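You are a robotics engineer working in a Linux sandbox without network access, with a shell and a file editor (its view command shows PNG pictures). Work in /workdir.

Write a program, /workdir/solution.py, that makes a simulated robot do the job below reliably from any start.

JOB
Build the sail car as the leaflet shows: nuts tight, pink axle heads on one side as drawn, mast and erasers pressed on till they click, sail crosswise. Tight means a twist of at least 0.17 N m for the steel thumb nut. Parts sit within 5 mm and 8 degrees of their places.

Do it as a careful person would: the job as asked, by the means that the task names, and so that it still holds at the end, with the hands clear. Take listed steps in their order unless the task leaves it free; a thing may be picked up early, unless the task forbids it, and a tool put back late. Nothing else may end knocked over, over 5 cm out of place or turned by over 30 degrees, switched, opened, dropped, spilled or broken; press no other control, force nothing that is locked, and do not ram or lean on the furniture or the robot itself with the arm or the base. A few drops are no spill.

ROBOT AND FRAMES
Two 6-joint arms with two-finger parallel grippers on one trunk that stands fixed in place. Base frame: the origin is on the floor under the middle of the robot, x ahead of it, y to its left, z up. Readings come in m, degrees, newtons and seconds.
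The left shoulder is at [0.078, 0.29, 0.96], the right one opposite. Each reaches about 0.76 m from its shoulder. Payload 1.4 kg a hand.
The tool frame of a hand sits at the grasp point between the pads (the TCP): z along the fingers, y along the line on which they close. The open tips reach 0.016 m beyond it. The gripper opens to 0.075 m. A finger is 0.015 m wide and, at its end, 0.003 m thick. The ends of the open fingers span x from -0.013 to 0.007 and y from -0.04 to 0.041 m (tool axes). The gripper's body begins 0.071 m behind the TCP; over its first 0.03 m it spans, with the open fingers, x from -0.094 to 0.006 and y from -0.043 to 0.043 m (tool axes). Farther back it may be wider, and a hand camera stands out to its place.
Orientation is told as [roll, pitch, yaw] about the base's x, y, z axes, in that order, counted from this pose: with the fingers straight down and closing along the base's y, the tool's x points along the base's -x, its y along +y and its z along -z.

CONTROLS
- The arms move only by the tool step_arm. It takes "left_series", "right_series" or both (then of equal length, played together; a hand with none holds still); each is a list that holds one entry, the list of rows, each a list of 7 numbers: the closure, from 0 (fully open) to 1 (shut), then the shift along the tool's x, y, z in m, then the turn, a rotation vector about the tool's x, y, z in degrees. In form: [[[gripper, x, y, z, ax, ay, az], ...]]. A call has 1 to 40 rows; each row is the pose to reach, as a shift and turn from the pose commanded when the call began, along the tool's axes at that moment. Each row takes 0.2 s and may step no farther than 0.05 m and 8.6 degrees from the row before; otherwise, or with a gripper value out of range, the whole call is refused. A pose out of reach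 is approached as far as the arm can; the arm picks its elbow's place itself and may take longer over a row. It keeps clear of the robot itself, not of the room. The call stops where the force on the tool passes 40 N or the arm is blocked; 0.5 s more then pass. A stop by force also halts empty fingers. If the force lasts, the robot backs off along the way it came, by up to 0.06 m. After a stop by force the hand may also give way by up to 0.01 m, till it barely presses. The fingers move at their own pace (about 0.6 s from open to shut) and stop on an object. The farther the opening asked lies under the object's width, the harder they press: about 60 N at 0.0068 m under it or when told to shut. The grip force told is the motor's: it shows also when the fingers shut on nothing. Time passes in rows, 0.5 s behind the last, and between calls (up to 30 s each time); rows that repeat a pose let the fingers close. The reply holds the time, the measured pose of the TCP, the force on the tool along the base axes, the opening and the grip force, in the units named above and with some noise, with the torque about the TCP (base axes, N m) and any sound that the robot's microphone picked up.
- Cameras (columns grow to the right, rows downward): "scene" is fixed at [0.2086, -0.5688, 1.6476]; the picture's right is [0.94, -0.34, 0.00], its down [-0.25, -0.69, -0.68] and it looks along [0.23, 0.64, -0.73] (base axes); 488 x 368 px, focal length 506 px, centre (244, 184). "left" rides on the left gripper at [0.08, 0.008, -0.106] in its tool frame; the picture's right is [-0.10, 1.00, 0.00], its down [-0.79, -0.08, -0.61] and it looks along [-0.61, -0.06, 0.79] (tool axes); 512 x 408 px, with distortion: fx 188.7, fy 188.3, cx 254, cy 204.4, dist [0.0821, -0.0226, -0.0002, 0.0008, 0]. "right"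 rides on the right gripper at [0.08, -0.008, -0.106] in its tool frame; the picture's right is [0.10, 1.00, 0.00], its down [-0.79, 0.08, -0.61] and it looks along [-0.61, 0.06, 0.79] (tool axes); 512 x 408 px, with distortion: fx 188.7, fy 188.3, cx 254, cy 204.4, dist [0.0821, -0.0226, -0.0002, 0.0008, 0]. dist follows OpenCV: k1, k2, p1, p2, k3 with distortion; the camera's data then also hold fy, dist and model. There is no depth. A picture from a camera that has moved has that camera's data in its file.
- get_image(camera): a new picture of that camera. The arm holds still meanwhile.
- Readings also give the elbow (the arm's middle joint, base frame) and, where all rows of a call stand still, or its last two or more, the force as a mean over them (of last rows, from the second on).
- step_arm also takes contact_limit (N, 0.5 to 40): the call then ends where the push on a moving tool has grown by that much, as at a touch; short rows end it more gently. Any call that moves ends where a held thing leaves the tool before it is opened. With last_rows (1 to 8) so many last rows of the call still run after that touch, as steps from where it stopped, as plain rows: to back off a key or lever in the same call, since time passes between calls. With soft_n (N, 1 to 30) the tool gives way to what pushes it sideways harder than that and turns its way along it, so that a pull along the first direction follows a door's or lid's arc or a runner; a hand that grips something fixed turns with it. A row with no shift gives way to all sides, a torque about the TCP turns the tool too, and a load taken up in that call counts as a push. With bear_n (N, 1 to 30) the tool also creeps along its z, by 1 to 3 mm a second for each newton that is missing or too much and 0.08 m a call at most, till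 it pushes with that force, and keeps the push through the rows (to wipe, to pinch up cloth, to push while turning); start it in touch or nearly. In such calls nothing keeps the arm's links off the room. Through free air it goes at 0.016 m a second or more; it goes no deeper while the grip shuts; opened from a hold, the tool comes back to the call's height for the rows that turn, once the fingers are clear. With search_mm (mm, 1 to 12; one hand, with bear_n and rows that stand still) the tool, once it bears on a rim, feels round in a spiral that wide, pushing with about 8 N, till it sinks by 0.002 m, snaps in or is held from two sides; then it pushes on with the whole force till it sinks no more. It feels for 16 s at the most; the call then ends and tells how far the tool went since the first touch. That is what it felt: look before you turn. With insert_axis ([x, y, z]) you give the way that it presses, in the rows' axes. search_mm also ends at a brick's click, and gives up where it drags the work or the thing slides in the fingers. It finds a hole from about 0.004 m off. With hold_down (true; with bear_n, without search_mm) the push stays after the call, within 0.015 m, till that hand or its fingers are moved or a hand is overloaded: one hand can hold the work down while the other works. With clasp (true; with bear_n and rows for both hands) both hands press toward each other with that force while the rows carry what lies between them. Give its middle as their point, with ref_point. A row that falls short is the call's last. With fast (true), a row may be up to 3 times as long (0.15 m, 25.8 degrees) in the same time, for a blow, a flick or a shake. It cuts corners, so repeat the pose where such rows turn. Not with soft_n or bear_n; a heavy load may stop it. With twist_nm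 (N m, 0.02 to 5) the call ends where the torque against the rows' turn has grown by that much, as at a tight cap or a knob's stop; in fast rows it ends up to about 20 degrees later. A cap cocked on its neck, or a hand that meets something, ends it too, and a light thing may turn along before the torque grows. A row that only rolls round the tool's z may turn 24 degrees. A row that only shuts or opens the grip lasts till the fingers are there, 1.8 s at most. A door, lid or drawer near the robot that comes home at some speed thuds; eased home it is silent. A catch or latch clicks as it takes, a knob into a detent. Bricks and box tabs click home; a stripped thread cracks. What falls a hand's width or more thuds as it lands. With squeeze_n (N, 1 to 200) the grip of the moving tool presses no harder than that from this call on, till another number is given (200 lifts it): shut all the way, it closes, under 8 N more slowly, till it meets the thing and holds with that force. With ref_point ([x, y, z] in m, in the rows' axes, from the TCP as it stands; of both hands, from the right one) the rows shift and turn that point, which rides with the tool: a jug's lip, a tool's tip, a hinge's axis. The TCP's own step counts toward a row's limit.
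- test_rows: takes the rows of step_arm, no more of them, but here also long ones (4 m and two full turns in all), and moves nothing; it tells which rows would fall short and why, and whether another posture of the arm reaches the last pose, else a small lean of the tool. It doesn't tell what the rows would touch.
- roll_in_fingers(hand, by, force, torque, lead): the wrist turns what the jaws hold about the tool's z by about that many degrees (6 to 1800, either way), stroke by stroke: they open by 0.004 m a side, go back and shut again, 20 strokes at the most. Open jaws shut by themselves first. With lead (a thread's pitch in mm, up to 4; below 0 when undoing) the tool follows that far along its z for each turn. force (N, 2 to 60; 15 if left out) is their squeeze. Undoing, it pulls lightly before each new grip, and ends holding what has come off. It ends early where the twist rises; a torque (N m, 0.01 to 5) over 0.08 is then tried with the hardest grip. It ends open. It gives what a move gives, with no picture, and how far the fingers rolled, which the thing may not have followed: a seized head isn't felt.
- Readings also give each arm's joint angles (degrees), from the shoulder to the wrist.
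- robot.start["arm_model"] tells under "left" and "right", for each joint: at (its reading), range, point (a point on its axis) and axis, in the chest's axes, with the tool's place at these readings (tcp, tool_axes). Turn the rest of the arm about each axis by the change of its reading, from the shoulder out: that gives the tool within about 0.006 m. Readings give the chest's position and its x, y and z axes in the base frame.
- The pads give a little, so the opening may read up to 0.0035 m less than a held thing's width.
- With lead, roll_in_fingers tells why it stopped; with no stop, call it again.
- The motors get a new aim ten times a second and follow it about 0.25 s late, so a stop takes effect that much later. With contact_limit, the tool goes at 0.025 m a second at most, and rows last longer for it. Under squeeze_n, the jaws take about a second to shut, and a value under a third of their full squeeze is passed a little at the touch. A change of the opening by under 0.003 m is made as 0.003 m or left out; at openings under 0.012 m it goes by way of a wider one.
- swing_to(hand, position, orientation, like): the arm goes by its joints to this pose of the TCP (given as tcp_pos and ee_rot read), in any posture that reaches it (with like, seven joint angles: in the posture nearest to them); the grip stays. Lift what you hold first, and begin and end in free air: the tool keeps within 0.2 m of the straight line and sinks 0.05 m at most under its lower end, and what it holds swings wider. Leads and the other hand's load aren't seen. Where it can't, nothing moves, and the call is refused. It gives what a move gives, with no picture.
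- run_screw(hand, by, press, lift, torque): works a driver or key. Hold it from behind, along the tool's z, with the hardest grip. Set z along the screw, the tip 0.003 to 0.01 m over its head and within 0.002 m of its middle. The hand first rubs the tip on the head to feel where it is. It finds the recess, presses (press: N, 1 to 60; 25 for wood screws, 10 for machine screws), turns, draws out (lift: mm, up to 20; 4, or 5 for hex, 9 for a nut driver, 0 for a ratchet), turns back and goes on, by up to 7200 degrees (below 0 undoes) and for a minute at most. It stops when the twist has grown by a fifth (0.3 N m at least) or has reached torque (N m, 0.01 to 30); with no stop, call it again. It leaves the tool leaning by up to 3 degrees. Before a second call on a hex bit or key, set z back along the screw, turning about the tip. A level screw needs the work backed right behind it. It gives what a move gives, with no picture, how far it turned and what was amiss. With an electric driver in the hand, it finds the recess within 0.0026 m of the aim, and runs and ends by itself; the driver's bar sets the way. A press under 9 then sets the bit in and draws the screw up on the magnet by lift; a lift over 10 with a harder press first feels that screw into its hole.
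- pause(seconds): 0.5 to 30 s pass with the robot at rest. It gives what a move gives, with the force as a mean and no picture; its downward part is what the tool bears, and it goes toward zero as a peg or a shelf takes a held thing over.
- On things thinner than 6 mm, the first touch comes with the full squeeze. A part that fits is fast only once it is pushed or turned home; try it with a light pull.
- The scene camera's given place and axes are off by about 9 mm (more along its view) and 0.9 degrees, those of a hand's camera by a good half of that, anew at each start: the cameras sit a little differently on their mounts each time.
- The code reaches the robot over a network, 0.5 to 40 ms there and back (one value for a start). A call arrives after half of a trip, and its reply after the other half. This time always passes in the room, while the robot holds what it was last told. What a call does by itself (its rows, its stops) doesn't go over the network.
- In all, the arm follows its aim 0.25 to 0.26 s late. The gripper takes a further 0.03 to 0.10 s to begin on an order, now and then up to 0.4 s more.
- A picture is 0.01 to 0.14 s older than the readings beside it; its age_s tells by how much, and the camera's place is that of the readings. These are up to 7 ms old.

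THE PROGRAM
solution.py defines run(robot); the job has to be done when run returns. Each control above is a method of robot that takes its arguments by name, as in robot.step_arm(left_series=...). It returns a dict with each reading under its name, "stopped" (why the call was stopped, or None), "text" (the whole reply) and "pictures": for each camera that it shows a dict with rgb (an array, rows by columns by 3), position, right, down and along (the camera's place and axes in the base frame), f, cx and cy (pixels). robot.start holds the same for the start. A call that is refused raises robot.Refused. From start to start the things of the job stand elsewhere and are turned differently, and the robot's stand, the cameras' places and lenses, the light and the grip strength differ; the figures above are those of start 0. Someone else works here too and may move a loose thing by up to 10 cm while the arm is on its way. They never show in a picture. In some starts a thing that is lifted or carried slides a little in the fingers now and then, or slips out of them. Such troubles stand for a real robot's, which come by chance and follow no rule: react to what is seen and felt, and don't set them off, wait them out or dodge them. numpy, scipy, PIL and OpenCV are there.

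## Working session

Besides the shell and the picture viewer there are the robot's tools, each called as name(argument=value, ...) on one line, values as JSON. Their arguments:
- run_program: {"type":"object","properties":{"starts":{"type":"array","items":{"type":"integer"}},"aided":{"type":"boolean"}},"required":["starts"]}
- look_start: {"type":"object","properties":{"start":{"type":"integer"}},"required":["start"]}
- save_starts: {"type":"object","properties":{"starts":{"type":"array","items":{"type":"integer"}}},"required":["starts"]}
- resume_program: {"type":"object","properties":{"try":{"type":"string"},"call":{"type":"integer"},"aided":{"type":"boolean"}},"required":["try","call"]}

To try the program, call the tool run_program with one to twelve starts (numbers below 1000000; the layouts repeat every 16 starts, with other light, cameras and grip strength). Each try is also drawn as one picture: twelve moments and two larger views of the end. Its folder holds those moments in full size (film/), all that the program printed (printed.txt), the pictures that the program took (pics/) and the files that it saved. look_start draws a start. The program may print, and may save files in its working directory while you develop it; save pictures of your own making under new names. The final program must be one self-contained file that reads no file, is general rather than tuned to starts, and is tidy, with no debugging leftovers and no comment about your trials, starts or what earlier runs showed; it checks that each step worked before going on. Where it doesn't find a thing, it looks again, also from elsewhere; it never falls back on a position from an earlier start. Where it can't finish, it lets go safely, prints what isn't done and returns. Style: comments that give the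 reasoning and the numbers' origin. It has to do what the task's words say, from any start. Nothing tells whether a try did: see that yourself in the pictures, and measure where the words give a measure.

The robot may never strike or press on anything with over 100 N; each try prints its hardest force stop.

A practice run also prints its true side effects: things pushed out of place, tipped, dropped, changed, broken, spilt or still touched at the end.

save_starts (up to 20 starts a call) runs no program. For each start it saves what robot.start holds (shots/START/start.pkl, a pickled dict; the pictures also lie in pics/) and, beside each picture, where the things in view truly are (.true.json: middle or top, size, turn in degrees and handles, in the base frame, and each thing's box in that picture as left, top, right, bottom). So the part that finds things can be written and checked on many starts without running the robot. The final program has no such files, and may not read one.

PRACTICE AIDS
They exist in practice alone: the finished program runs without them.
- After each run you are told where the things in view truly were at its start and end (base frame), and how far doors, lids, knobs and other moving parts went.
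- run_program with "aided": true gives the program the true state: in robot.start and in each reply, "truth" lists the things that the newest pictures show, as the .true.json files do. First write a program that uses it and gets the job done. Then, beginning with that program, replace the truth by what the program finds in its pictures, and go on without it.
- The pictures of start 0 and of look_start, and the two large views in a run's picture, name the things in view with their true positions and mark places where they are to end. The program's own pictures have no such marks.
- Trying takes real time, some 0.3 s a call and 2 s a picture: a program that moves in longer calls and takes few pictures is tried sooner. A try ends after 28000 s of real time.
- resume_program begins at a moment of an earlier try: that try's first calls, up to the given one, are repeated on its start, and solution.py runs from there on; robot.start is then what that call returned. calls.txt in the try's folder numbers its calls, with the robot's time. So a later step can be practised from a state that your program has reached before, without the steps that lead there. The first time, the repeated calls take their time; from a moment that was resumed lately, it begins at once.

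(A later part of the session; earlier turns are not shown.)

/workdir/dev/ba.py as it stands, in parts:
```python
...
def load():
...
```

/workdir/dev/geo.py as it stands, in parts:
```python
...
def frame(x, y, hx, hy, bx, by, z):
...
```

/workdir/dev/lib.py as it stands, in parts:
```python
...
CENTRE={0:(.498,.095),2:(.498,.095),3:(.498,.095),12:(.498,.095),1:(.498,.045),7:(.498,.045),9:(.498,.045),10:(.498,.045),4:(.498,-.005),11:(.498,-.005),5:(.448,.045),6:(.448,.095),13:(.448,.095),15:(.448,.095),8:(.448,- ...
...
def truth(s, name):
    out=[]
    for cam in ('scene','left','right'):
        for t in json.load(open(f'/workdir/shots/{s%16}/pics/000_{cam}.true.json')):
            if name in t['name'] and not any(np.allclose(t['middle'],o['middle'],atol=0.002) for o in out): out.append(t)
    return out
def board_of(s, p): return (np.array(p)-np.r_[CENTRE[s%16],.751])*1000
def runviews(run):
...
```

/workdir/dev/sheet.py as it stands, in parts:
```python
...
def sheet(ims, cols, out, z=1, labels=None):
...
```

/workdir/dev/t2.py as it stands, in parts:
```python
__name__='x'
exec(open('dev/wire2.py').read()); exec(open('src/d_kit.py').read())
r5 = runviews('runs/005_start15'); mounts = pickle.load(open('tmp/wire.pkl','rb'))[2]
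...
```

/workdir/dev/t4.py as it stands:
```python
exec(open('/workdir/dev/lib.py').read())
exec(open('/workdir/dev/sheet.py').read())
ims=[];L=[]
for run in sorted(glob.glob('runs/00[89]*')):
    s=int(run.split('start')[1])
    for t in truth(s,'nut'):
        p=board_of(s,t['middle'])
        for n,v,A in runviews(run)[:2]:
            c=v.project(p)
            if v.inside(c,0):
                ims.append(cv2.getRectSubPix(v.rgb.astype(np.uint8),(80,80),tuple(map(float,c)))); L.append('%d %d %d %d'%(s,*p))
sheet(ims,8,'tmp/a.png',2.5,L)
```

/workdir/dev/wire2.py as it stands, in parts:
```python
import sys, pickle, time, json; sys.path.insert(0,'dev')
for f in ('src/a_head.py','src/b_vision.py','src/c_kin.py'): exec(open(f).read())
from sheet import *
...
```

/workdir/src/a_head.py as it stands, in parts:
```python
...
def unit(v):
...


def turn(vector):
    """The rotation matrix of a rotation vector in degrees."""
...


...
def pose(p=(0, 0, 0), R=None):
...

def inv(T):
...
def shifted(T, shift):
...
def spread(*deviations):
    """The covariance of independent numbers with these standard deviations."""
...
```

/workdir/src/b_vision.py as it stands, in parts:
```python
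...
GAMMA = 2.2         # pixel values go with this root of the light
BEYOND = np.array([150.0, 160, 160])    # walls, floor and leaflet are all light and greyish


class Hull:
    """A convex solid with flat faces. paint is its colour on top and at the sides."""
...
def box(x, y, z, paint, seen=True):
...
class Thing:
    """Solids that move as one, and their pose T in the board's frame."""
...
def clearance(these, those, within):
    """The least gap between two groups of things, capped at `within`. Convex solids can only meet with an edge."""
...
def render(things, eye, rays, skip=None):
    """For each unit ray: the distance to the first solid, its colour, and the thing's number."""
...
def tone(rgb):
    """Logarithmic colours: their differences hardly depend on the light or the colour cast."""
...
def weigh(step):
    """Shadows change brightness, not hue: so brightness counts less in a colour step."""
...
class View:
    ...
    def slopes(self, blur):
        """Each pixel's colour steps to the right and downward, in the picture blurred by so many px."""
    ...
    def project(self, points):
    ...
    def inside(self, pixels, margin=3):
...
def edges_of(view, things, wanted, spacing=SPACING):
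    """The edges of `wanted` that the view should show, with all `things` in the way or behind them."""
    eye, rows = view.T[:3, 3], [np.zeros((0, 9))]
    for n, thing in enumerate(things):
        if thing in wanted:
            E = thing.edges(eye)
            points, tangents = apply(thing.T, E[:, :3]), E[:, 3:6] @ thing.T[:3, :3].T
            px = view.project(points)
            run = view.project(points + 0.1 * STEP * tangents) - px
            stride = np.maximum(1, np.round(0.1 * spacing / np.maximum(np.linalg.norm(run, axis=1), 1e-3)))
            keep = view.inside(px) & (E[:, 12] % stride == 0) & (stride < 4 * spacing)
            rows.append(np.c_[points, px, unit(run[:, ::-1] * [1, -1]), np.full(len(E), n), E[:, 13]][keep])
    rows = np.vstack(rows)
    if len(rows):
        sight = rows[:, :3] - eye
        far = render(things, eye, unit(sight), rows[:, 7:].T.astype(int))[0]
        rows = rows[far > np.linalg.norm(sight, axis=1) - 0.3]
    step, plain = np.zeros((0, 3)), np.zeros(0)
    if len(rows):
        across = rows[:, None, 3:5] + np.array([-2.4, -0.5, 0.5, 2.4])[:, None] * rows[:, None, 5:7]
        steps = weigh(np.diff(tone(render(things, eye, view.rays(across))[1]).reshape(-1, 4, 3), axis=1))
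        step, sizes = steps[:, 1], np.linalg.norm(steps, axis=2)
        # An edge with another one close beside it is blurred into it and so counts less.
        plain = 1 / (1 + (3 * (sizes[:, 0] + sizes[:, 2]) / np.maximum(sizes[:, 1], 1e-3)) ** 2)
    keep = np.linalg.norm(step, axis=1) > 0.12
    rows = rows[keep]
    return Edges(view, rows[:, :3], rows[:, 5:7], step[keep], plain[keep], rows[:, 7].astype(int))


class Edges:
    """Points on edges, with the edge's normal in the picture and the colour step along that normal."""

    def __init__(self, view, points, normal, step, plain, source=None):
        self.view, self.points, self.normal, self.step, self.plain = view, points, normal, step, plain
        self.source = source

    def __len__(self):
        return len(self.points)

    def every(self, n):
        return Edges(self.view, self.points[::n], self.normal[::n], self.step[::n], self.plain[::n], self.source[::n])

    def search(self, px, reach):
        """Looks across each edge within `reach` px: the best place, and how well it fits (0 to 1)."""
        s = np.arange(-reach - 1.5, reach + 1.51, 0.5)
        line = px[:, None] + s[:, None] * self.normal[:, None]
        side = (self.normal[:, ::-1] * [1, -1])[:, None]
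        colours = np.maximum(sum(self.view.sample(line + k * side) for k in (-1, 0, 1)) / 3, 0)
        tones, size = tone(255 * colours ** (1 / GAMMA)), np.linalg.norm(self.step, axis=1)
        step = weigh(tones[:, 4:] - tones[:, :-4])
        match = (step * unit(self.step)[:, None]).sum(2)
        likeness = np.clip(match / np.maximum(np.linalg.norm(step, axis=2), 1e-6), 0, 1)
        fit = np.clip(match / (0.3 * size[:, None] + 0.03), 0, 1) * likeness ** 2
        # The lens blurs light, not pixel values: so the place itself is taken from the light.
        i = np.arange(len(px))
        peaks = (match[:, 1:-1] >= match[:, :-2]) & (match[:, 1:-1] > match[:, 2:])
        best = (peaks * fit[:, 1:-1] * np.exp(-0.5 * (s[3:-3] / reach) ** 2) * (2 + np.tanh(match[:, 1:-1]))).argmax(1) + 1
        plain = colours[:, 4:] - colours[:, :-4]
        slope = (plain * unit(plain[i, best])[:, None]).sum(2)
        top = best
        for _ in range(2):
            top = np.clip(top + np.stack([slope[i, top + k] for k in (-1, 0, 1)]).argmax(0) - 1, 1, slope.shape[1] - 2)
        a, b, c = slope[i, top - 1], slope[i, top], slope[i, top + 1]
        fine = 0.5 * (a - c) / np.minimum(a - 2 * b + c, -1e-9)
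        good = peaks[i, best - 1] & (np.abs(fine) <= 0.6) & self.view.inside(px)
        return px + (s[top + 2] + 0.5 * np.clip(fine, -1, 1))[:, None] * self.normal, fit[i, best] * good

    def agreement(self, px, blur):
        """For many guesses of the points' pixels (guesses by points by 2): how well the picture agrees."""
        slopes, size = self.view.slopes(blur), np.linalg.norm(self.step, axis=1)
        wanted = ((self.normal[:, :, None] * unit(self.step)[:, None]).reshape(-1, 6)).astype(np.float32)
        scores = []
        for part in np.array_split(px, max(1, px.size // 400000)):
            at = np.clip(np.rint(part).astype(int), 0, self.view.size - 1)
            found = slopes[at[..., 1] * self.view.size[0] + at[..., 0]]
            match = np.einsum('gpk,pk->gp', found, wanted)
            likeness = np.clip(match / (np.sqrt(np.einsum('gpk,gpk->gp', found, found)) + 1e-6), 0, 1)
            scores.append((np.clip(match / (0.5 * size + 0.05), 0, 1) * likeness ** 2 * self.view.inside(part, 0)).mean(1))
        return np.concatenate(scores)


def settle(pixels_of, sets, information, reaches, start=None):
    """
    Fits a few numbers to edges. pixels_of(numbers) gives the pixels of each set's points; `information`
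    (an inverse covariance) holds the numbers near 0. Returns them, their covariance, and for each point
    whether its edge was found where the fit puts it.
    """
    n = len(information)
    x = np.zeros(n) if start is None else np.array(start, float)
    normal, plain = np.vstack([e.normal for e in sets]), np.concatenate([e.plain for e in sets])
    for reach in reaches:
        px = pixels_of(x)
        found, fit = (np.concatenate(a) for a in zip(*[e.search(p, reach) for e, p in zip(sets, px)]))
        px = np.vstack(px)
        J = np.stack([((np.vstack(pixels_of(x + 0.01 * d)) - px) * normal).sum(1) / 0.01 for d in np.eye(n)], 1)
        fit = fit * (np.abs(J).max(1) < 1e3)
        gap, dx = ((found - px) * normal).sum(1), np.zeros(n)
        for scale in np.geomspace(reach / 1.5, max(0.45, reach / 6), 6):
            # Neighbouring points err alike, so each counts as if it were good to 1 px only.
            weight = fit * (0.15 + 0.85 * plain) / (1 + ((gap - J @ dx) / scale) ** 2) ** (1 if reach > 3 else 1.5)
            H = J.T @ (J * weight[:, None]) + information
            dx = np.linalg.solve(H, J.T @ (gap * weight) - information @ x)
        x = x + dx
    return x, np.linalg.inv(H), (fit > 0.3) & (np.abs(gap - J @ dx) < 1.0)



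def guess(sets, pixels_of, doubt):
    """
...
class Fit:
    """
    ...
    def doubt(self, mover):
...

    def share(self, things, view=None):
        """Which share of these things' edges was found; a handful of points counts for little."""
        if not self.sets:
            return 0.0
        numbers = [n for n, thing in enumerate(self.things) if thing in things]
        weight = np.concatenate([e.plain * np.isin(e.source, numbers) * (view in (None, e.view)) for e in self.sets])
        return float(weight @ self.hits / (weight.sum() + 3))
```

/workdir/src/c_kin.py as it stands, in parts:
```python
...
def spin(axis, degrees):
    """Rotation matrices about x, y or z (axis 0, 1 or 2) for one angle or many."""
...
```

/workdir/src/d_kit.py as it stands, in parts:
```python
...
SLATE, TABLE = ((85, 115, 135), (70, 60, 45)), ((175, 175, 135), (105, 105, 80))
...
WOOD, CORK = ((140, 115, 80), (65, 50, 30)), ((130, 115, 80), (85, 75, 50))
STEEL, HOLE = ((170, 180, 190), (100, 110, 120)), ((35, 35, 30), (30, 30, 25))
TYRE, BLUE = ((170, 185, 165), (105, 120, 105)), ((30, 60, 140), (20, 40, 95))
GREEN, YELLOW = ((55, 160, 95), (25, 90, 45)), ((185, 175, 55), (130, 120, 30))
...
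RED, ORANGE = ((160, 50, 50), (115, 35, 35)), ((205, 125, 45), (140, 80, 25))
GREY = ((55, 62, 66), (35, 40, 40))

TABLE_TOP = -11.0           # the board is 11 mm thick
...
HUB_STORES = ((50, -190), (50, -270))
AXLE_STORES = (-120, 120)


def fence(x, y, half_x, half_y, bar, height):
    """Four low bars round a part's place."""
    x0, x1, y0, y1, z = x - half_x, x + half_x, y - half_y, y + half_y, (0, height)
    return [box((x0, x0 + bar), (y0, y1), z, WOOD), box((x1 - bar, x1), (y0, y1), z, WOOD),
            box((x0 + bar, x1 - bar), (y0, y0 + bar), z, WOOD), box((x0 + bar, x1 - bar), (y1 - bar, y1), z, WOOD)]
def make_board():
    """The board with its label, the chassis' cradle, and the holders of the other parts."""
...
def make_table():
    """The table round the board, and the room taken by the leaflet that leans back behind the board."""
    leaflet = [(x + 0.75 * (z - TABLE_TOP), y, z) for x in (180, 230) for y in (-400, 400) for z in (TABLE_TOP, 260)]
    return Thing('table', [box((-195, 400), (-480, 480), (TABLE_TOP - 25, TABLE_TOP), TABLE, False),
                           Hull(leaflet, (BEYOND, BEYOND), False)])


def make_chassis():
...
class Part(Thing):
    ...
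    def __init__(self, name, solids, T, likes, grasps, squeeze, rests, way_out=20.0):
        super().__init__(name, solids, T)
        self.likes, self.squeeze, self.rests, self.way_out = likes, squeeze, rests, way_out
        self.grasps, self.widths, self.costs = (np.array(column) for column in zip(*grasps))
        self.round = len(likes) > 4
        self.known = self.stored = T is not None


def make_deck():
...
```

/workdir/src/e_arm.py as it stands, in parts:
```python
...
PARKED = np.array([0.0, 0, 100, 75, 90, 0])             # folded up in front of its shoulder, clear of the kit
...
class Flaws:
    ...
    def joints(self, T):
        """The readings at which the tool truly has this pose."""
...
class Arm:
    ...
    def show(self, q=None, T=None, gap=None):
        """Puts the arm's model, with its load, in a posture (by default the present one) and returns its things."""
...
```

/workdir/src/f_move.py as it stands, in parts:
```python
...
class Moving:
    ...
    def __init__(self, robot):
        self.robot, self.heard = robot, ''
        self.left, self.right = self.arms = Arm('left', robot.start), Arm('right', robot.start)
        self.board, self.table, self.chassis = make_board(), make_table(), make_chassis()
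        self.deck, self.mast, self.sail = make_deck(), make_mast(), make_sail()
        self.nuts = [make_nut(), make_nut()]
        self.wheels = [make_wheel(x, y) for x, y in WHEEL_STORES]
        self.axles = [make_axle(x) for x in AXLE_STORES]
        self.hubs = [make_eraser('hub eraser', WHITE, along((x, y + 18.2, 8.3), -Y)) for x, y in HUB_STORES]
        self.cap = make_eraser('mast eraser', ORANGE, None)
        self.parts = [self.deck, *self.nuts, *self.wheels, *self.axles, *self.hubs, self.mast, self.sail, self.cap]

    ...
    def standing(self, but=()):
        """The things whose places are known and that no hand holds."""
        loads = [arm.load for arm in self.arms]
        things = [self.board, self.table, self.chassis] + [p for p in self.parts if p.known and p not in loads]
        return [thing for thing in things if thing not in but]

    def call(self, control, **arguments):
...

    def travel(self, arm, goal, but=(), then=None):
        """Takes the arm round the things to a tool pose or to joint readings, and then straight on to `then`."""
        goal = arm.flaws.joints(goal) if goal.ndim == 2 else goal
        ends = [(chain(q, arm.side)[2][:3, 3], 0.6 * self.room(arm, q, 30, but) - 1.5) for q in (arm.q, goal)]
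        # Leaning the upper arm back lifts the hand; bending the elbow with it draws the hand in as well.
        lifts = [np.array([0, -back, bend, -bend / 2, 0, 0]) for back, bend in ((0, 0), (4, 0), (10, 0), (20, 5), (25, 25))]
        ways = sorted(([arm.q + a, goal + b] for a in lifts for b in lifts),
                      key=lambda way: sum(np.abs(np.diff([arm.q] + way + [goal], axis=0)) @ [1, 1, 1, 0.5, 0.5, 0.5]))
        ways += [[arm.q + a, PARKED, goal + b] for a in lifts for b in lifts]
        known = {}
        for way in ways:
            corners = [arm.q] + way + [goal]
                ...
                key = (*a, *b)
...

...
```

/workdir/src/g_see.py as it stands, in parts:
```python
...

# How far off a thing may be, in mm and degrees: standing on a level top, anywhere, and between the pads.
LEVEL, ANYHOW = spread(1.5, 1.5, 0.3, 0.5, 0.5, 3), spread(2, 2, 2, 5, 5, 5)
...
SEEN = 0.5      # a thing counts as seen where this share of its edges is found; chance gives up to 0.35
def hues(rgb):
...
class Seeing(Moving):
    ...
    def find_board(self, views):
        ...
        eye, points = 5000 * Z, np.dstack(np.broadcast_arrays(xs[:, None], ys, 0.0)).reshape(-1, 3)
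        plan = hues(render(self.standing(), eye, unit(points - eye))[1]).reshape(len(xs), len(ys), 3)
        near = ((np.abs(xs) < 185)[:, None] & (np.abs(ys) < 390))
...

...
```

View /workdir/tmp/a.png

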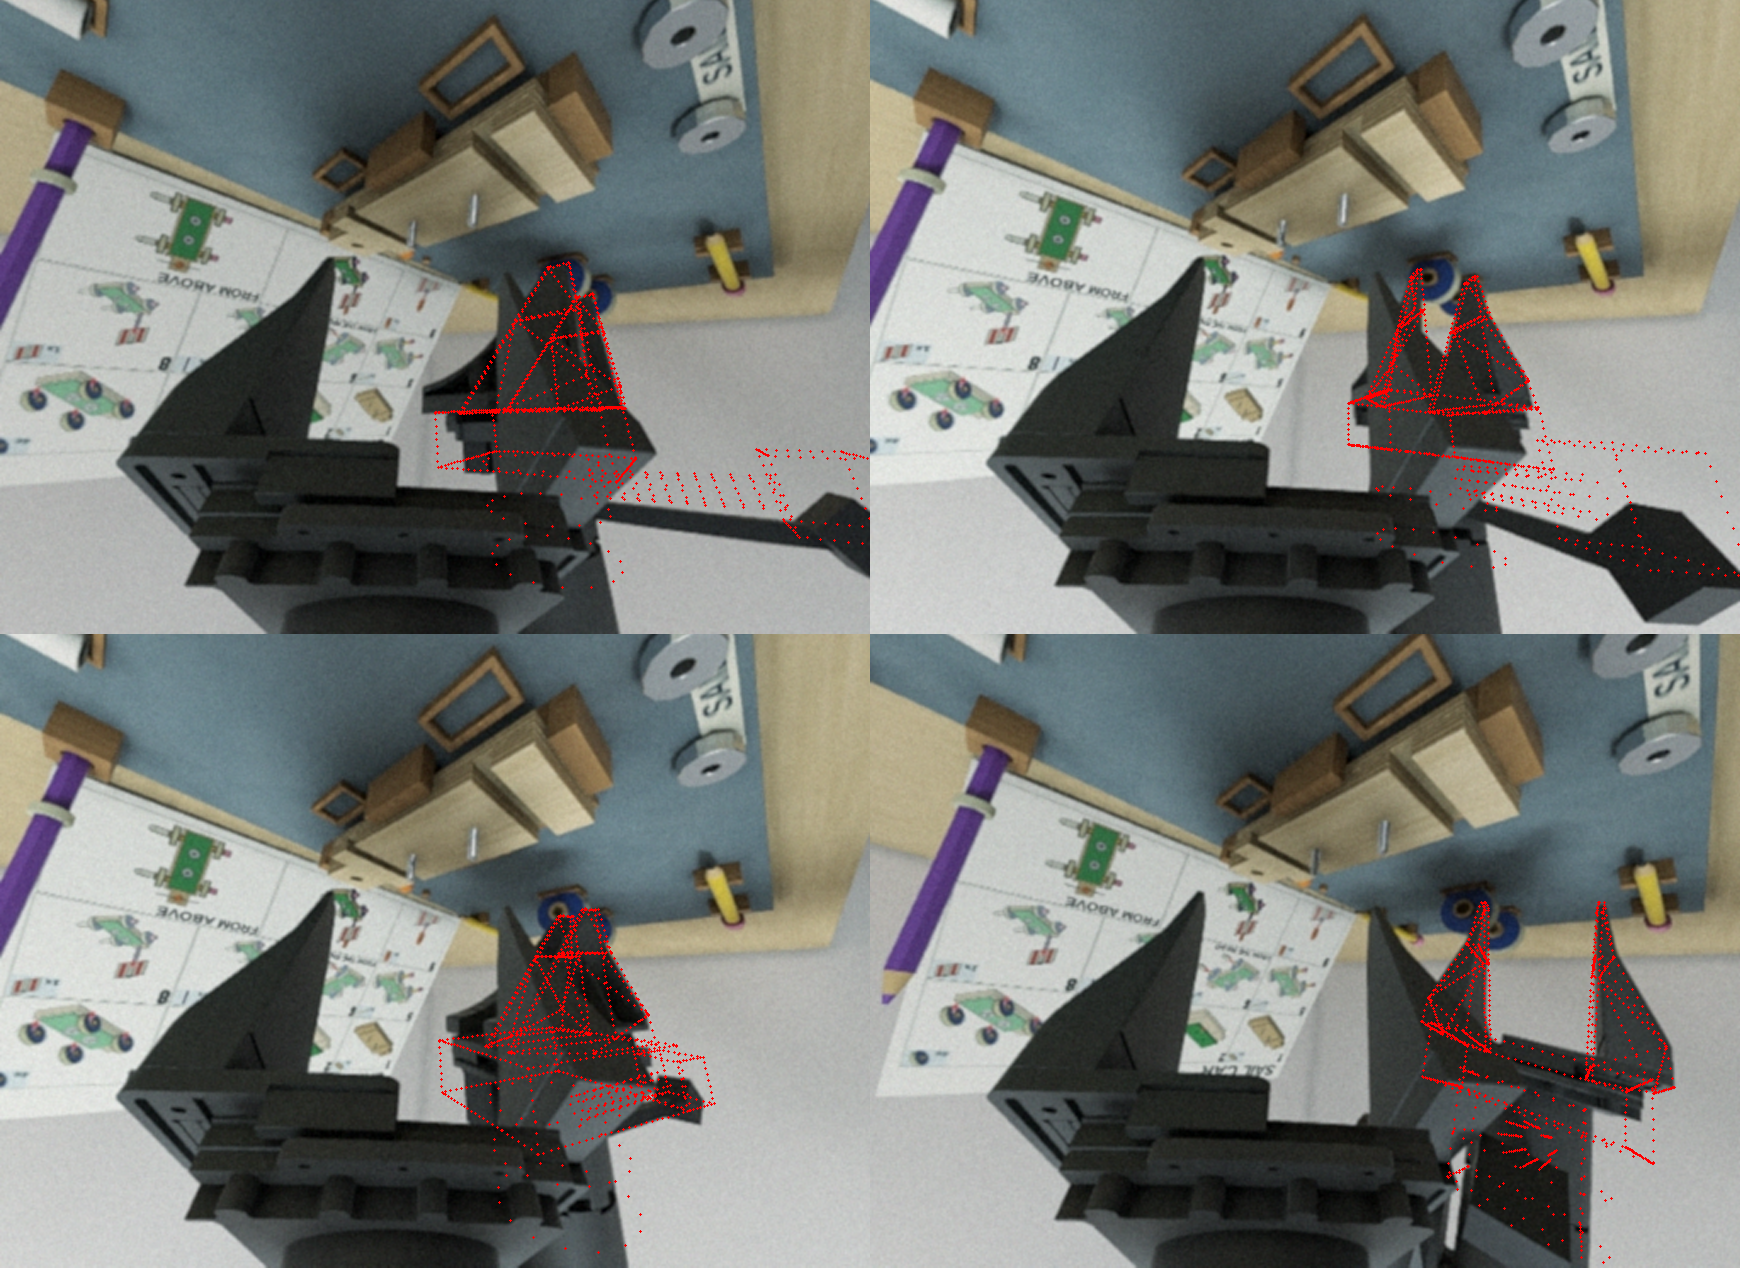

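```bash
cd /workdir && sed -i "s/_{cam}.true.json')):/_{cam}.true.json'))['things']:/; s/t\['middle'\],o\['middle'\]/t['centre'],o['centre']/" dev/lib.py && sed -i "s/'middle'/'centre'/" dev/t4.py && python dev/t4.py
```

```text
(no output)
```

View /workdir/tmp/a.png

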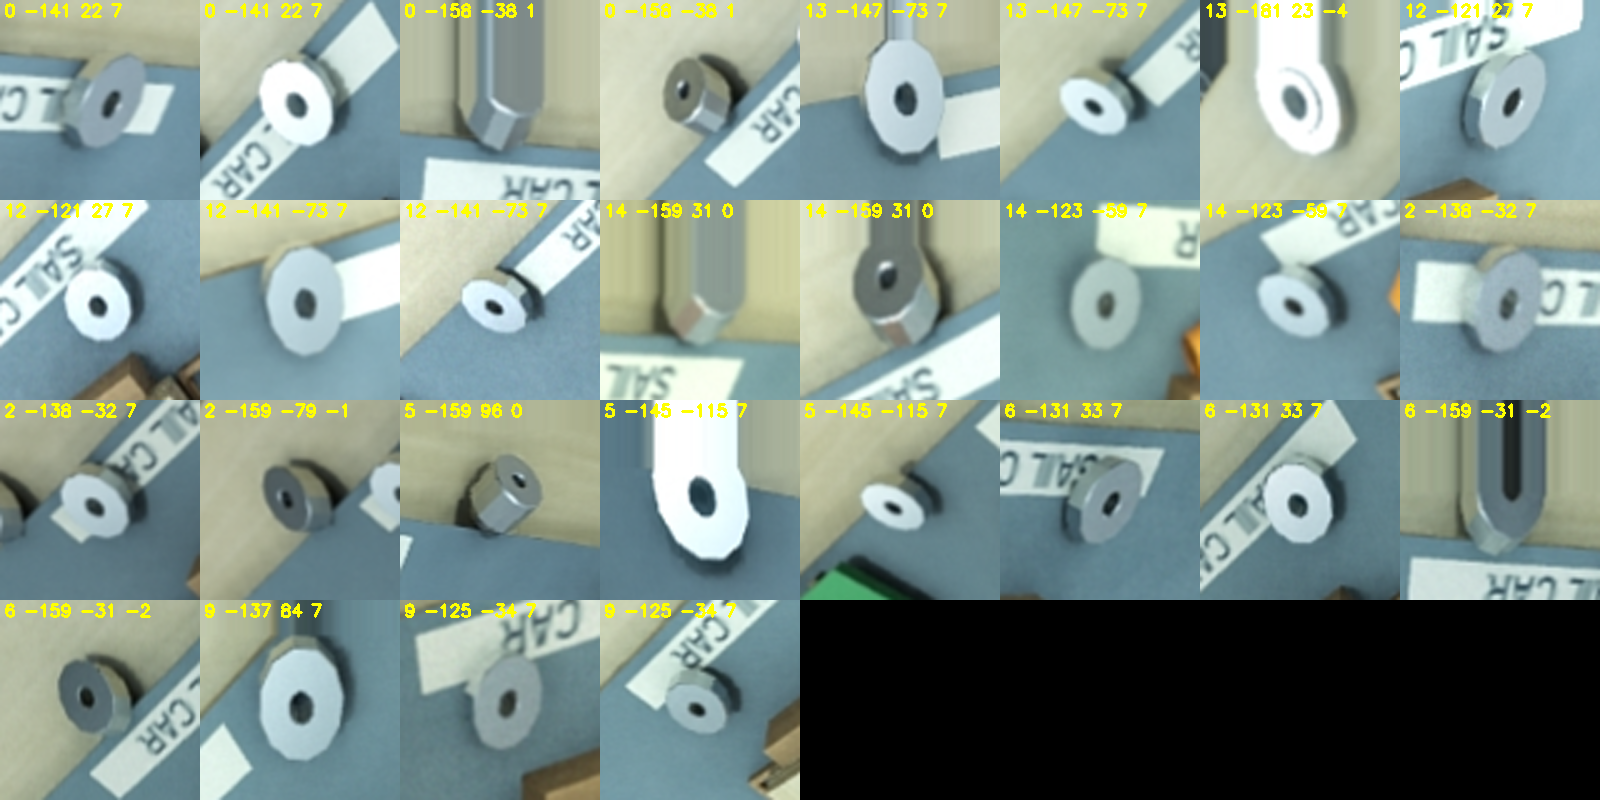

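```bash
cd /workdir && python - <<'EOF'
import re
p='src/b_vision.py'; s=open(p).read()
s=s.replace('''BEYOND = np.array([150.0, 160, 160])    # walls, floor and leaflet are all light and greyish
''','''BEYOND = np.array([150.0, 160, 160])    # walls, floor and leaflet are all light and greyish
STEEL = ((170, 180, 190), (100, 110, 120))      # it mirrors the room, so it may as well look dark or white
''')
s=s.replace('''    keep = np.linalg.norm(step, axis=1) > 0.12
    rows = rows[keep]
    return Edges(view, rows[:, :3], rows[:, 5:7], step[keep], plain[keep], rows[:, 7].astype(int))
''','''    shiny = np.array([things[n].solids[k].paint is STEEL for n, k in rows[:, 7:].astype(int)], bool)
    keep = np.linalg.norm(step, axis=1) > 0.12
    step[shiny] = 0
    rows = rows[keep]
    return Edges(view, rows[:, :3], rows[:, 5:7], step[keep], plain[keep], rows[:, 7].astype(int))
''')
s=s.replace('''    """Points on edges, with the edge's normal in the picture and the colour step along that normal."""

    def __init__(self, view, points, normal, step, plain, source=None):
        self.view, self.points, self.normal, self.step, self.plain = view, points, normal, step, plain
        self.source = source
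''','''    """Points on edges, with the edge's normal in the picture and the colour step along it (0: any step)."""

    def __init__(self, view, points, normal, step, plain, source=None):
        self.view, self.points, self.normal, self.step, self.plain = view, points, normal, step, plain
        self.source, self.shiny = source, ~step.any(1)
        self.size = np.where(self.shiny, 0.5, np.linalg.norm(step, axis=1))
''')
s=s.replace('''        tones, size = tone(255 * colours ** (1 / GAMMA)), np.linalg.norm(self.step, axis=1)
        step = weigh(tones[:, 4:] - tones[:, :-4])
        match = (step * unit(self.step)[:, None]).sum(2)
        likeness = np.clip(match / np.maximum(np.linalg.norm(step, axis=2), 1e-6), 0, 1)
        fit = np.clip(match / (0.3 * size[:, None] + 0.03), 0, 1) * likeness ** 2
''','''        tones = tone(255 * colours ** (1 / GAMMA))
        step = weigh(tones[:, 4:] - tones[:, :-4])
        strength = np.linalg.norm(step, axis=2)
        match = np.where(self.shiny[:, None], strength, (step * unit(self.step)[:, None]).sum(2))
        likeness = np.clip(match / np.maximum(strength, 1e-6), 0, 1)
        fit = np.clip(match / (0.3 * self.size[:, None] + 0.03), 0, 1) * likeness ** 2
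''')
s=s.replace('''        slopes, size = self.view.slopes(blur), np.linalg.norm(self.step, axis=1)
        wanted = ((self.normal[:, :, None] * unit(self.step)[:, None]).reshape(-1, 6)).astype(np.float32)
        scores = []
''','''        slopes, normal, scores = self.view.slopes(blur), self.normal[self.shiny], []
        wanted = ((self.normal[:, :, None] * unit(self.step)[:, None]).reshape(-1, 6)).astype(np.float32)
''')
s=s.replace('''            match = np.einsum('gpk,pk->gp', found, wanted)
''','''            match, steel = np.einsum('gpk,pk->gp', found, wanted), found[:, self.shiny]
            match[:, self.shiny] = np.linalg.norm(steel[..., :3] * normal[:, :1] + steel[..., 3:] * normal[:, 1:], axis=2)
''')
s=s.replace('''            scores.append((np.clip(match / (0.5 * size + 0.05), 0, 1) * likeness ** 2 * self.view.inside(part, 0)).mean(1))
''','''            fit = np.clip(match / (0.5 * self.size + 0.05), 0, 1) * likeness ** (2 + 4 * self.shiny)
            scores.append((fit * self.view.inside(part, 0)).mean(1))
''')
s=s.replace('''    return x, np.linalg.inv(H), (fit > 0.3) & (np.abs(gap - J @ dx) < 1.0)



''','''    return x, np.linalg.inv(H), (fit > 0.3) & (np.abs(gap - J @ dx) < 1.0)


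''')
s=s.replace('''    def share(self, things, view=None):
        """Which share of these things' edges was found; a handful of points counts for little."""
        if not self.sets:
            return 0.0
        numbers = [n for n, thing in enumerate(self.things) if thing in things]
        weight = np.concatenate([e.plain * np.isin(e.source, numbers) * (view in (None, e.view)) for e in self.sets])
        return float(weight @ self.hits / (weight.sum() + 3))''','''    def weights(self, things, view=None):
        numbers = [n for n, thing in enumerate(self.things) if thing in things]
        return np.concatenate([[]] + [e.plain * np.isin(e.source, numbers) * (view in (None, e.view)) for e in self.sets])

    def share(self, things, view=None):
        """Which share of these things' edges was found; a handful of points counts for little."""
        weights = self.weights(things, view)
        return float(weights @ self.hits / (weights.sum() + 3))''')
open(p,'w').write(s)

p='src/d_kit.py'; s=open(p).read()
s=s.replace("STEEL, HOLE = ((170, 180, 190), (100, 110, 120)), ((35, 35, 30), (30, 30, 25))\n","")
s=s.replace("GREY = ((55, 62, 66), (35, 40, 40))","GREY, HOLE = ((55, 62, 66), (35, 40, 40)), ((35, 35, 30), (30, 30, 25))")
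s=s.replace('''    """The table round the board, and the room taken by the leaflet that leans back behind the board."""
    leaflet = [(x + 0.75 * (z - TABLE_TOP), y, z) for x in (180, 230) for y in (-400, 400) for z in (TABLE_TOP, 260)]
    return Thing('table', [box((-195, 400), (-480, 480), (TABLE_TOP - 25, TABLE_TOP), TABLE, False),
                           Hull(leaflet, (BEYOND, BEYOND), False)])
''','''    """The table round the board, and the room taken by the leaning leaflet and by the tub behind the board."""
    leaflet = [(x + 0.75 * (z - TABLE_TOP), y, z) for x in (180, 230) for y in (-400, 400) for z in (TABLE_TOP, 260)]
    return Thing('table', [box((-197, 400), (-520, 480), (TABLE_TOP - 25, TABLE_TOP), TABLE, False),
                           Hull(leaflet, (BEYOND, BEYOND), False),
                           box((115, 400), (-650, -365), (TABLE_TOP, 100), (BEYOND, BEYOND), False)])


def make_shelf():
    """The plate that carries the arms, in the chest's frame."""
    return Thing('shelf', [box((-90, 170), (-430, 430), (-110, -65), GREY, False)])


def ground(points):
    """The height of the board or the table under the points."""
    return np.where((np.abs(points[..., :2]) <= (150, 350)).all(-1), 0, TABLE_TOP)
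''')
s=s.replace('''        self.known = self.stored = T is not None
''','''        self.known = self.stored = T is not None
        self.doubt, self.fitted = LEVEL, False
''')
s=s.replace('''AXLE_STORES = (-120, 120)
''','''AXLE_STORES = (-120, 120)

# How far off a thing may be, in mm and degrees: standing level, lying anyhow, and between the pads.
LEVEL, ANYHOW = spread(1.5, 1.5, 0.3, 0.5, 0.5, 3), spread(2, 2, 1.5, 7, 7, 7)
SNUG, SLIPPED = spread(1, 0.4, 1, 0.6, 2, 0.6), spread(5, 0.5, 5, 1.5, 12, 1.5)
CRADLED = spread(0.4, 0.4, 0.05, 0.05, 0.05, 0.3)
''')
open(p,'w').write(s)

p='src/f_move.py'; s=open(p).read()
s=s.replace("self.board, self.table, self.chassis = make_board(), make_table(), make_chassis()","self.board, self.table, self.shelf, self.chassis = make_board(), make_table(), make_shelf(), make_chassis()")
s=s.replace('''        things = [self.board, self.table, self.chassis] + [p for p in self.parts if p.known and p not in loads]
        return [thing for thing in things if thing not in but]
''','''        things = [self.board, self.table, self.shelf, self.chassis] + [p for p in self.parts if p.known]
        self.shelf.T = self.right.flaws.base
        return [thing for thing in things if thing not in loads and thing not in but]
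''')
s=s.replace("def travel(self, arm, goal, but=(), then=None):","def travel(self, arm, goal, but=()):").replace(" or to joint readings, and then straight on to `then`."," or to joint readings.")
open(p,'w').write(s)

p='src/g_see.py'; s=open(p).read()
a=s.index('# How far off a thing may be'); b=s.index('SEEN = ')
s=s[:a]+s[b:]
s=s.replace("plan = hues(render(self.standing(), eye","plan = hues(render(self.standing([self.shelf]), eye")
s+='''
    def strays(self, view):
        """The rays that meet an edge in the picture where the model has only bare board or table."""
        px = np.dstack(np.meshgrid(*[np.arange(0, n, 2) for n in view.size]))
        things, rays, eye = self.standing() + self.left.things + self.right.things, view.rays(px), view.T[:3, 3]
        far, colour, owner = render(things, eye, rays)
        shape, ring = px.shape[:2], np.ones((3, 3), np.uint8)
        points = eye + rays * np.minimum(far, 1e4)[:, None]
        bare = (points[:, 2] < 0.5) & (points[:, 2] > TABLE_TOP - 0.5) & (far < 520)
        even = cv2.morphologyEx(colour.reshape(*shape, 3), cv2.MORPH_GRADIENT, ring).max(2) < 5
        hands = (owner >= len(self.standing())).reshape(shape)
        free = cv2.erode(np.uint8(even & bare.reshape(shape)), ring) > cv2.dilate(np.uint8(hands), ring, iterations=4)
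        steep = np.linalg.norm(view.slopes(1.2), axis=1).reshape(view.size[::-1])[::2, ::2] > 0.13
        return rays[(free & steep).ravel()]

    def lies(self, part, view, spot):
        """Ways for the part to lie near a spot, each as (how well the picture agrees, pose, whether it is level)."""
        things = self.standing() + self.left.things + self.right.things + [part]
        turns = [(spin(2, yaw) @ rest[:3, :3], True) for rest in part.rests
                 for yaw in ([0] if part.round and abs(rest[2, 2]) > 0.99 else range(0, 360, 15 if part.reach > 18 else 30))]
        # At the board's edge it may hang down onto the table.
        for outward, edge in ((X, 150), (-X, 150), (Y, 350), (-Y, 350)):
            if abs(spot @ outward - edge) < part.reach + 8:
                turns += [(turn(tilt * np.cross(Z, outward)) @ R, False) for R, level in turns if level
                          for tilt in (np.array([0.7, 1, 1.25]) if abs(R[2, 2]) > 0.99 else [0.75]) * 680 / part.reach]
        steps = np.linspace(-1, 1, 11) * (6 + 0.3 * part.reach)
        spots = spot + np.array([(x, y, 0) for x in steps for y in steps])
        found = []
        for R, level in turns:
            wire = (part.wire - part.middle) @ R.T
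            spots[:, 2] = (ground(spots[:, None] + wire) - wire[:, 2]).max(1)
            part.T = pose(spots[len(spots) // 2] - R @ part.middle, R)
            edges = edges_of(view, things, [part], 3 + part.reach / 20)
            if len(edges) > 12:
                moved = edges.points - part.centre + spots[:, None]
                scores = edges.agreement(view.project(moved), 1.5 if part.reach < 30 else 2.5)
                found.append((scores.max() * len(edges) / (len(edges) + 6), shifted(part.T, spots[scores.argmax()] - part.centre), level))
        return found

    def hunt(self, view, part, rays):
        """Looks for a part among the stray edges of a view, and tells whether it is found."""
        eye, last, found = view.T[:3, 3], part.T, []
        points = eye + rays * ((part.rests[0][2, 3] - eye[2]) / rays[:, 2:])
        points = points[::1 + len(points) // 1500]
        near = np.linalg.norm(points[:, None] - points, axis=2) < part.reach + 4
        for _ in range(7):
            if not len(points) or near.sum(1).max() < 8:
                break
            group = near[near.sum(1).argmax()].copy()
            found += sorted(self.lies(part, view, points[group].mean(0)), key=lambda way: -way[0])[:3]
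            near[:, group] = False
        best = SEEN + 0.12, last, None        # the best of many tries has to be better than a single one
        for score, T, level in sorted(found, key=lambda way: -way[0])[:5]:
            if score > 0.25:
                part.T, doubt = T, LEVEL + spread(1, 1, 0, 0, 0, 6) if level else ANYHOW
                things = self.standing() + self.left.things + self.right.things + [part]
                fit = Fit([view], things, [part], {part: (pose(part.centre), doubt)}, {})
                merit = fit.share([part]) + 0.5 * (score - 0.5) - 0.04 * (not level)
                self.note2(part, score, level, fit.share([part]), merit)
                if merit > best[0] and clearance([part], self.standing(), 1) > -3.5:
                    best = merit, part.T, 2 * fit.doubt(part) + 0.1 * doubt
        part.T, part.known = best[1], best[2] is not None
        if part.known:
            part.doubt = best[2]
        return part.known

    def note2(self, *arguments):
        pass
'''
open(p,'w').write(s)
EOF
cat > dev/t5.py <<'EOF'
exec(open('/workdir/dev/lib.py').read())
exec(open('/workdir/dev/sheet.py').read())
class R: pass
def n2(self, part, score, level, share, merit):
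    if V: print('     ', part.name, 'score %.2f share %.2f merit %.2f'%(score, share, merit), level, part.centre, part.axis)
Seeing.note2=n2
V=len(sys.argv)>1
ims=[];L=[]
for run in sorted(glob.glob('runs/00[89]*')):
    s=int(run.split('start')[1])
    if V and str(s) not in sys.argv[1:]: continue
    r=R(); r.start=pickle.load(open(f'{run}/log.pkl','rb'))[0][2]
    print(s, [board_of(s,t['centre']) for t in truth(s,'nut')+truth(s,'orange')], [t.get('tilt') for t in truth(s,'nut')+truth(s,'orange')])
    for k,(n,v,A) in enumerate(runviews(run)):
        c=Seeing(r)
        for a in c.arms:
            a.flaws.chest=pose(-np.r_[CENTRE[s],.751]*1000)@a.chest
            a.show(PARKED)
        arm=getattr(c,n); arm.show(arm.flaws.joints(A),A)
        t=time.process_time()
        for part in c.nuts+[c.cap]:
            rays=c.strays(v)
            if c.hunt(v,part,rays):
                e=min(np.linalg.norm(board_of(s,t['centre'])-part.centre) for t in truth(s,'nut' if part.name=='nut' else 'orange'))
                print('  ',k,part.name,part.centre,part.axis,'err %.1f'%e, np.sqrt(np.diag(part.doubt)))
        if V: print('  t %.1f'%(time.process_time()-t), len(rays))
        im=v.rgb.astype(np.uint8).copy()
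        for p in v.project(v.T[:3,3]+200*rays).round().astype(int): im[p[1],p[0]]=(255,0,0)
        ims.append(im); L.append(f'{s} {k}')
sheet(ims[:12],4,'tmp/a.png',1,L)
EOF
time python dev/t5.py
```

```text
Still running in the background as job /tmp/bash_jobs.1000/a0d80043953b (pid 2472).
```

```bash
cat /tmp/bash_jobs.1000/a0d80043953b/stdout /tmp/bash_jobs.1000/a0d80043953b/stderr; ps aux --sort=-%cpu | head -5; free -m
```

```text
USER       PID %CPU %MEM    VSZ   RSS TTY      STAT START   TIME COMMAND
root         1  0.2  0.3  65556 13260 ?        S<Ll 03:33   0:11 /process_api --firecracker-init --addr 0.0.0.0:2024 --max-ws-buffer-size 32768 --block-local-connections --log-vsock-port 5002 --control-vsock-port 5001 --listen-vsock-port 2024 --tcp-readiness-only --auth-required
root      1612  0.2  0.0      0     0 ?        I    04:05   0:06 [kdamond.0]
               total        used        free      shared  buff/cache   available
Mem:            3984         442        3587          13         157        3542
Swap:              0           0           0
```

```bash
kill -- -$(cat /tmp/bash_jobs.1000/a0d80043953b/pid); cd /workdir; timeout -s INT 40 python -u -m cProfile -s cumtime dev/t5.py 0 2>&1 | head -70
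```

```text
0 [array([-141.,   23.,    7.]), array([-159.,  -38.,    1.]), array([-15., -75.,   8.])] [0, 54, 90]
         29860614 function calls (29821605 primitive calls) in 39.956 seconds

   Ordered by: cumulative time

   ncalls  tottime  percall  cumtime  percall filename:lineno(function)
     7992    3.123    0.000   43.632    0.005 b_vision.py:349(agreement)
        1    0.000    0.000   39.957   39.957 t5.py:1(<module>)
        1    0.000    0.000   39.957   39.957 g_see.py:181(hunt)
        2    0.005    0.002   39.433   19.716 g_see.py:157(lies)
     7992    0.887    0.000   28.740    0.004 b_vision.py:278(edges_of)
    15985    7.729    0.000   21.540    0.001 b_vision.py:196(render)
  1370191    4.964    0.000    4.964    0.000 {method 'reduce' of 'numpy.ufunc' objects}
     7992    0.156    0.000    3.795    0.000 b_vision.py:156(edges)
     7993    0.050    0.000    3.461    0.000 b_vision.py:158(numbered)
    23976    0.037    0.000    3.356    0.000 b_vision.py:261(project)
    15984    0.010    0.000    3.151    0.000 b_vision.py:166(<lambda>)
    15984    0.272    0.000    3.140    0.000 b_vision.py:83(outline)
   527601    1.512    0.000    2.954    0.000 a_head.py:40(inv)
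    80197    1.604    0.000    2.783    0.000 b_vision.py:44(cast)
    23976    1.942    0.000    2.718    0.000 b_vision.py:249(pixels)
    32061    1.774    0.000    2.693    0.000 b_vision.py:101(cast)
   783613    0.771    0.000    2.515    0.000 numeric.py:680(flatnonzero)
    31972    0.526    0.000    2.502    0.000 b_vision.py:67(_rows)
   583612    1.678    0.000    1.797    0.000 a_head.py:44(apply)
    98205    1.241    0.000    1.751    0.000 _index_tricks_impl.py:344(__getitem__)
   211068    0.671    0.000    1.660    0.000 _linalg.py:2623(norm)
   545827    0.540    0.000    1.505    0.000 a_head.py:32(pose)
     7992    0.631    0.000    1.501    0.000 d_kit.py:77(ground)
   161703    0.492    0.000    1.386    0.000 a_head.py:17(unit)
   487556    0.179    0.000    1.360    0.000 {method 'sum' of 'numpy.ndarray' objects}
   943942    0.345    0.000    1.318    0.000 fromnumeric.py:51(_wrapfunc)
   487556    0.106    0.000    1.181    0.000 _methods.py:49(_sum)
   545848    0.710    0.000    0.965    0.000 _twodim_base_impl.py:176(eye)
    15983    0.291    0.000    0.924    0.000 b_vision.py:269(inside)
     7992    0.006    0.000    0.869    0.000 {method 'all' of 'numpy.ndarray' objects}
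       57    0.002    0.000    0.865    0.015 __init__.py:1(<module>)
     8028    0.003    0.000    0.863    0.000 _methods.py:66(_all)
   783613    0.215    0.000    0.833    0.000 fromnumeric.py:2018(nonzero)
   136337    0.134    0.000    0.794    0.000 fromnumeric.py:2241(clip)
   783613    0.429    0.000    0.786    0.000 fromnumeric.py:1904(ravel)
   455571    0.172    0.000    0.784    0.000 {method 'any' of 'numpy.ndarray' objects}
    16037    0.019    0.000    0.632    0.000 fromnumeric.py:2589(all)
    96456    0.039    0.000    0.622    0.000 {method 'max' of 'numpy.ndarray' objects}
   455663    0.108    0.000    0.612    0.000 _methods.py:57(_any)
    16037    0.034    0.000    0.612    0.000 fromnumeric.py:89(_wrapreduction_any_all)
    96548    0.024    0.000    0.583    0.000 _methods.py:41(_amax)
   136237    0.051    0.000    0.577    0.000 {method 'clip' of 'numpy.ndarray' objects}
    80378    0.031    0.000    0.536    0.000 {method 'min' of 'numpy.ndarray' objects}
   136337    0.494    0.000    0.525    0.000 _methods.py:98(_clip)
    16488    0.157    0.000    0.516    0.000 numeric.py:1556(cross)
     7993    0.063    0.000    0.509    0.000 b_vision.py:264(rays)
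    80470    0.018    0.000    0.505    0.000 _methods.py:45(_amin)
    15982    0.008    0.000    0.437    0.000 einsumfunc.py:1057(einsum)
    15982    0.428    0.000    0.428    0.000 {built-in method numpy._core._multiarray_umath.c_einsum}
    479/7    0.002    0.000    0.378    0.054 <frozen importlib._bootstrap>:1349(_find_and_load)
    478/7    0.001    0.000    0.378    0.054 <frozen importlib._bootstrap>:1304(_find_and_load_unlocked)
    458/8    0.001    0.000    0.377    0.047 <frozen importlib._bootstrap>:911(_load_unlocked)
    372/8    0.001    0.000    0.376    0.047 <frozen importlib._bootstrap_external>:1017(exec_module)
  1129/14    0.002    0.000    0.375    0.027 <frozen importlib._bootstrap>:480(_call_with_frames_removed)
        1    0.000    0.000    0.357    0.357 a_head.py:1(<module>)
    49648    0.087    0.000    0.328    0.000 numeric.py:1482(moveaxis)
   863058    0.296    0.000    0.296    0.000 {built-in method numpy.array}
  2104233    0.284    0.000    0.284    0.000 {built-in method builtins.isinstance}
   783613    0.251    0.000    0.251    0.000 {method 'nonzero' of 'numpy.ndarray' objects}
   458/62    0.000    0.000    0.242    0.004 {built-in method builtins.__import__}
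   345/91    0.001    0.000    0.230    0.003 <frozen importlib._bootstrap>:1398(_handle_fromlist)
  1167959    0.207    0.000    0.207    0.000 {built-in method numpy.asarray}
    99298    0.131    0.000    0.203    0.000 numeric.py:1420(normalize_axis_tuple)
    40177    0.103    0.000    0.202    0.000 shape_base.py:220(vstack)
```

```bash
cd /workdir && python - <<'EOF'
p='src/g_see.py'; s=open(p).read()
s=s.replace('''                turns += [(turn(tilt * np.cross(Z, outward)) @ R, False) for R, level in turns if level
                          for tilt in (np.array([0.7, 1, 1.25]) if abs(R[2, 2]) > 0.99 else [0.75]) * 680 / part.reach]
''','''                turns += [(turn(np.degrees(np.arcsin(-TABLE_TOP / span / part.reach)) * np.cross(Z, outward)) @ R, False)
                          for R, level in turns if level for span in ((1.3, 0.96, 0.76) if abs(R[2, 2]) > 0.99 else (1.5,))]
''')
s=s.replace("range(0, 360, 15 if part.reach > 18 else 30))]","range(0, 180 if part.name == 'nut' else 360, 15 if part.reach > 20 else 30))]")
open(p,'w').write(s)
EOF
timeout 400 python -u dev/t5.py
```

```text
0 [array([-141.,   23.,    7.]), array([-159.,  -38.,    1.]), array([-15., -75.,   8.])] [0, 54, 90]
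   1 nut [-140.95   23.13    7.05] [0. 0. 1.] err 0.2 [0.61 0.66 0.43 0.72 0.72 9.72]
   1 nut [-158.17  -36.36    2.96] [-0.81  0.05  0.59] err 2.7 [0.71 1.38 1.89 8.33 3.95 6.93]
   2 nut [-153.82  -26.57    7.33] [-0.82  0.02  0.58] err 14.1 [1.32 1.42 1.75 8.07 3.34 6.8 ]
   3 mast eraser [-15.82 -75.44   8.27] [-0.98  0.2  -0.  ] err 1.0 [0.68 0.65 0.43 0.72 0.72 2.53]
13 [array([-147.,  -73.,    7.]), array([-181.,   24.,   -4.]), array([163., -27.,   3.])] [0, 180, 70]
   0 nut [-146.86  -73.      7.05] [ 0. -0.  1.] err 0.1 [0.61 0.62 0.43 0.71 0.72 9.72]
   0 nut [-138.12  -23.68   11.85] [ 1. -0.  0.] err 50.4 [0.59 0.86 0.43 0.72 0.64 2.58]
   1 nut [-146.88  -72.72    7.04] [0. 0. 1.] err 0.3 [0.67 0.77 0.43 0.7  0.72 9.72]
   1 nut [-178.48   27.81    1.18] [-0.19 -0.04  0.98] err 6.9 [0.72 0.91 1.94 4.75 3.54 9.63]
   3 mast eraser [163.27 -27.24   3.33] [-0.92  0.16  0.35] err 0.5 [1.98 1.22 1.62 9.58 3.64 4.93]
12 [array([-121.,   28.,    7.]), array([-141.,  -73.,    7.]), array([  84., -148.,    8.])] [0, 0, 90]
   0 nut [-141.09  -72.98    7.04] [-0. -0.  1.] err 0.1 [0.62 0.63 0.43 0.71 0.72 9.7 ]
   0 nut [-121.3    27.99    7.05] [ 0. -0.  1.] err 0.3 [0.65 0.73 0.43 0.71 0.71 9.66]
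   0 mast eraser [  83.95 -147.46    8.29] [-0.02  1.   -0.  ] err 0.6 [1.48 1.15 0.43 0.72 0.72 6.95]
   1 nut [-121.02   28.08    7.05] [0. 0. 1.] err 0.1 [0.65 0.66 0.43 0.72 0.72 9.72]
   1 nut [-140.95  -72.79    7.04] [0. 0. 1.] err 0.2 [0.69 0.78 0.43 0.71 0.72 9.72]
   1 mast eraser [  84.44 -148.18    8.3 ] [-0.2   0.98  0.  ] err 0.6 [1.65 1.85 0.43 0.72 0.72 6.95]
   2 mast eraser [  83.01 -143.38    8.34] [ 0.  1. -0.] err 4.7 [1.17 2.12 0.43 0.72 0.72 5.18]
   3 mast eraser [  83.59 -147.92    8.3 ] [ 0.01  1.   -0.  ] err 0.5 [0.89 0.78 0.43 0.72 0.72 4.04]
14 [array([-159.,   31.,    0.]), array([-123.,  -60.,    7.]), array([-115.,   -4.,    8.])] [48, 0, 90]
   0 nut [-122.99  -60.17    7.06] [-0. -0.  1.] err 0.2 [0.64 0.66 0.43 0.71 0.71 9.72]
   1 nut [-122.96  -59.78    7.05] [0. 0. 1.] err 0.2 [0.65 0.73 0.43 0.71 0.72 9.72]
   1 nut [-158.67   31.4     3.01] [-0.77  0.08  0.63] err 3.1 [0.75 0.89 1.99 8.5  5.64 7.15]
   2 nut [-123.15  -59.83    7.04] [0. 0. 1.] err 0.2 [0.67 0.79 0.43 0.67 0.7  9.72]
2 [array([-138.,  -32.,    7.]), array([-160.,  -79.,   -1.]), array([ 53., -79.,   8.])] [0, 32, 90]
   1 nut [-137.94  -31.82    7.03] [0. 0. 1.] err 0.2 [0.66 0.73 0.43 0.72 0.72 9.72]
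   1 nut [-159.11  -74.82    2.35] [-0.49 -0.05  0.87] err 5.4 [0.74 1.64 1.8  5.84 3.67 8.95]
   1 mast eraser [ 52.53 -79.67   8.3 ] [ 0.47  0.88 -0.  ] err 0.9 [1.39 1.51 0.43 0.72 0.72 7.43]
5 [array([-159.,   97.,    0.]), array([-145., -116.,    7.]), array([-87., -73.,   8.])] [49, 0, 90]
   0 nut [-145.05 -115.94    7.06] [ 0. -0.  1.] err 0.1 [0.61 0.61 0.43 0.71 0.71 9.72]
   0 nut [-137.89   32.11   11.91] [ 1.  0. -0.] err 69.3 [0.61 0.97 0.43 0.72 0.68 2.64]
   1 nut [-144.91 -115.81    7.04] [0. 0. 1.] err 0.2 [0.72 0.86 0.43 0.71 0.72 9.72]
6 [array([-131.,   33.,    7.]), array([-159.,  -31.,   -2.]), array([ 75., 120.,   8.])] [0, 30, 90]
   1 nut [-130.99   33.06    7.05] [0. 0. 1.] err 0.1 [0.64 0.66 0.43 0.72 0.71 9.72]
   1 nut [-158.82  -29.11    1.97] [-0.55 -0.    0.83] err 4.4 [0.71 1.31 1.88 6.76 4.18 8.43]
   1 mast eraser [ 74.07 119.17   8.31] [0.94 0.33 0.  ] err 1.3 [1.28 0.83 0.43 0.72 0.72 3.99]
   2 mast eraser [ 74.61 119.51   8.31] [ 0.94  0.35 -0.  ] err 0.7 [0.69 0.6  0.43 0.72 0.7  2.39]
9 [array([-137.,   84.,    7.]), array([-125.,  -35.,    7.]), array([145., -67.,   8.])] [0, 0, 90]
   1 nut [-137.11   84.16    7.06] [-0. -0.  1.] err 0.2 [0.61 0.6  0.43 0.71 0.7  9.72]
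   1 nut [-125.34  -34.83    7.05] [0. 0. 1.] err 0.4 [0.75 0.79 0.43 0.71 0.72 9.72]
   2 nut [-131.65   26.55   13.7 ] [-0.83  0.01  0.56] err 58.1 [1.59 1.64 1.85 8.66 6.15 6.5 ]
   2 nut [-124.99  -34.45    7.1 ] [ 0. -0.  1.] err 0.6 [0.8  0.88 0.43 0.71 0.72 9.72]
```

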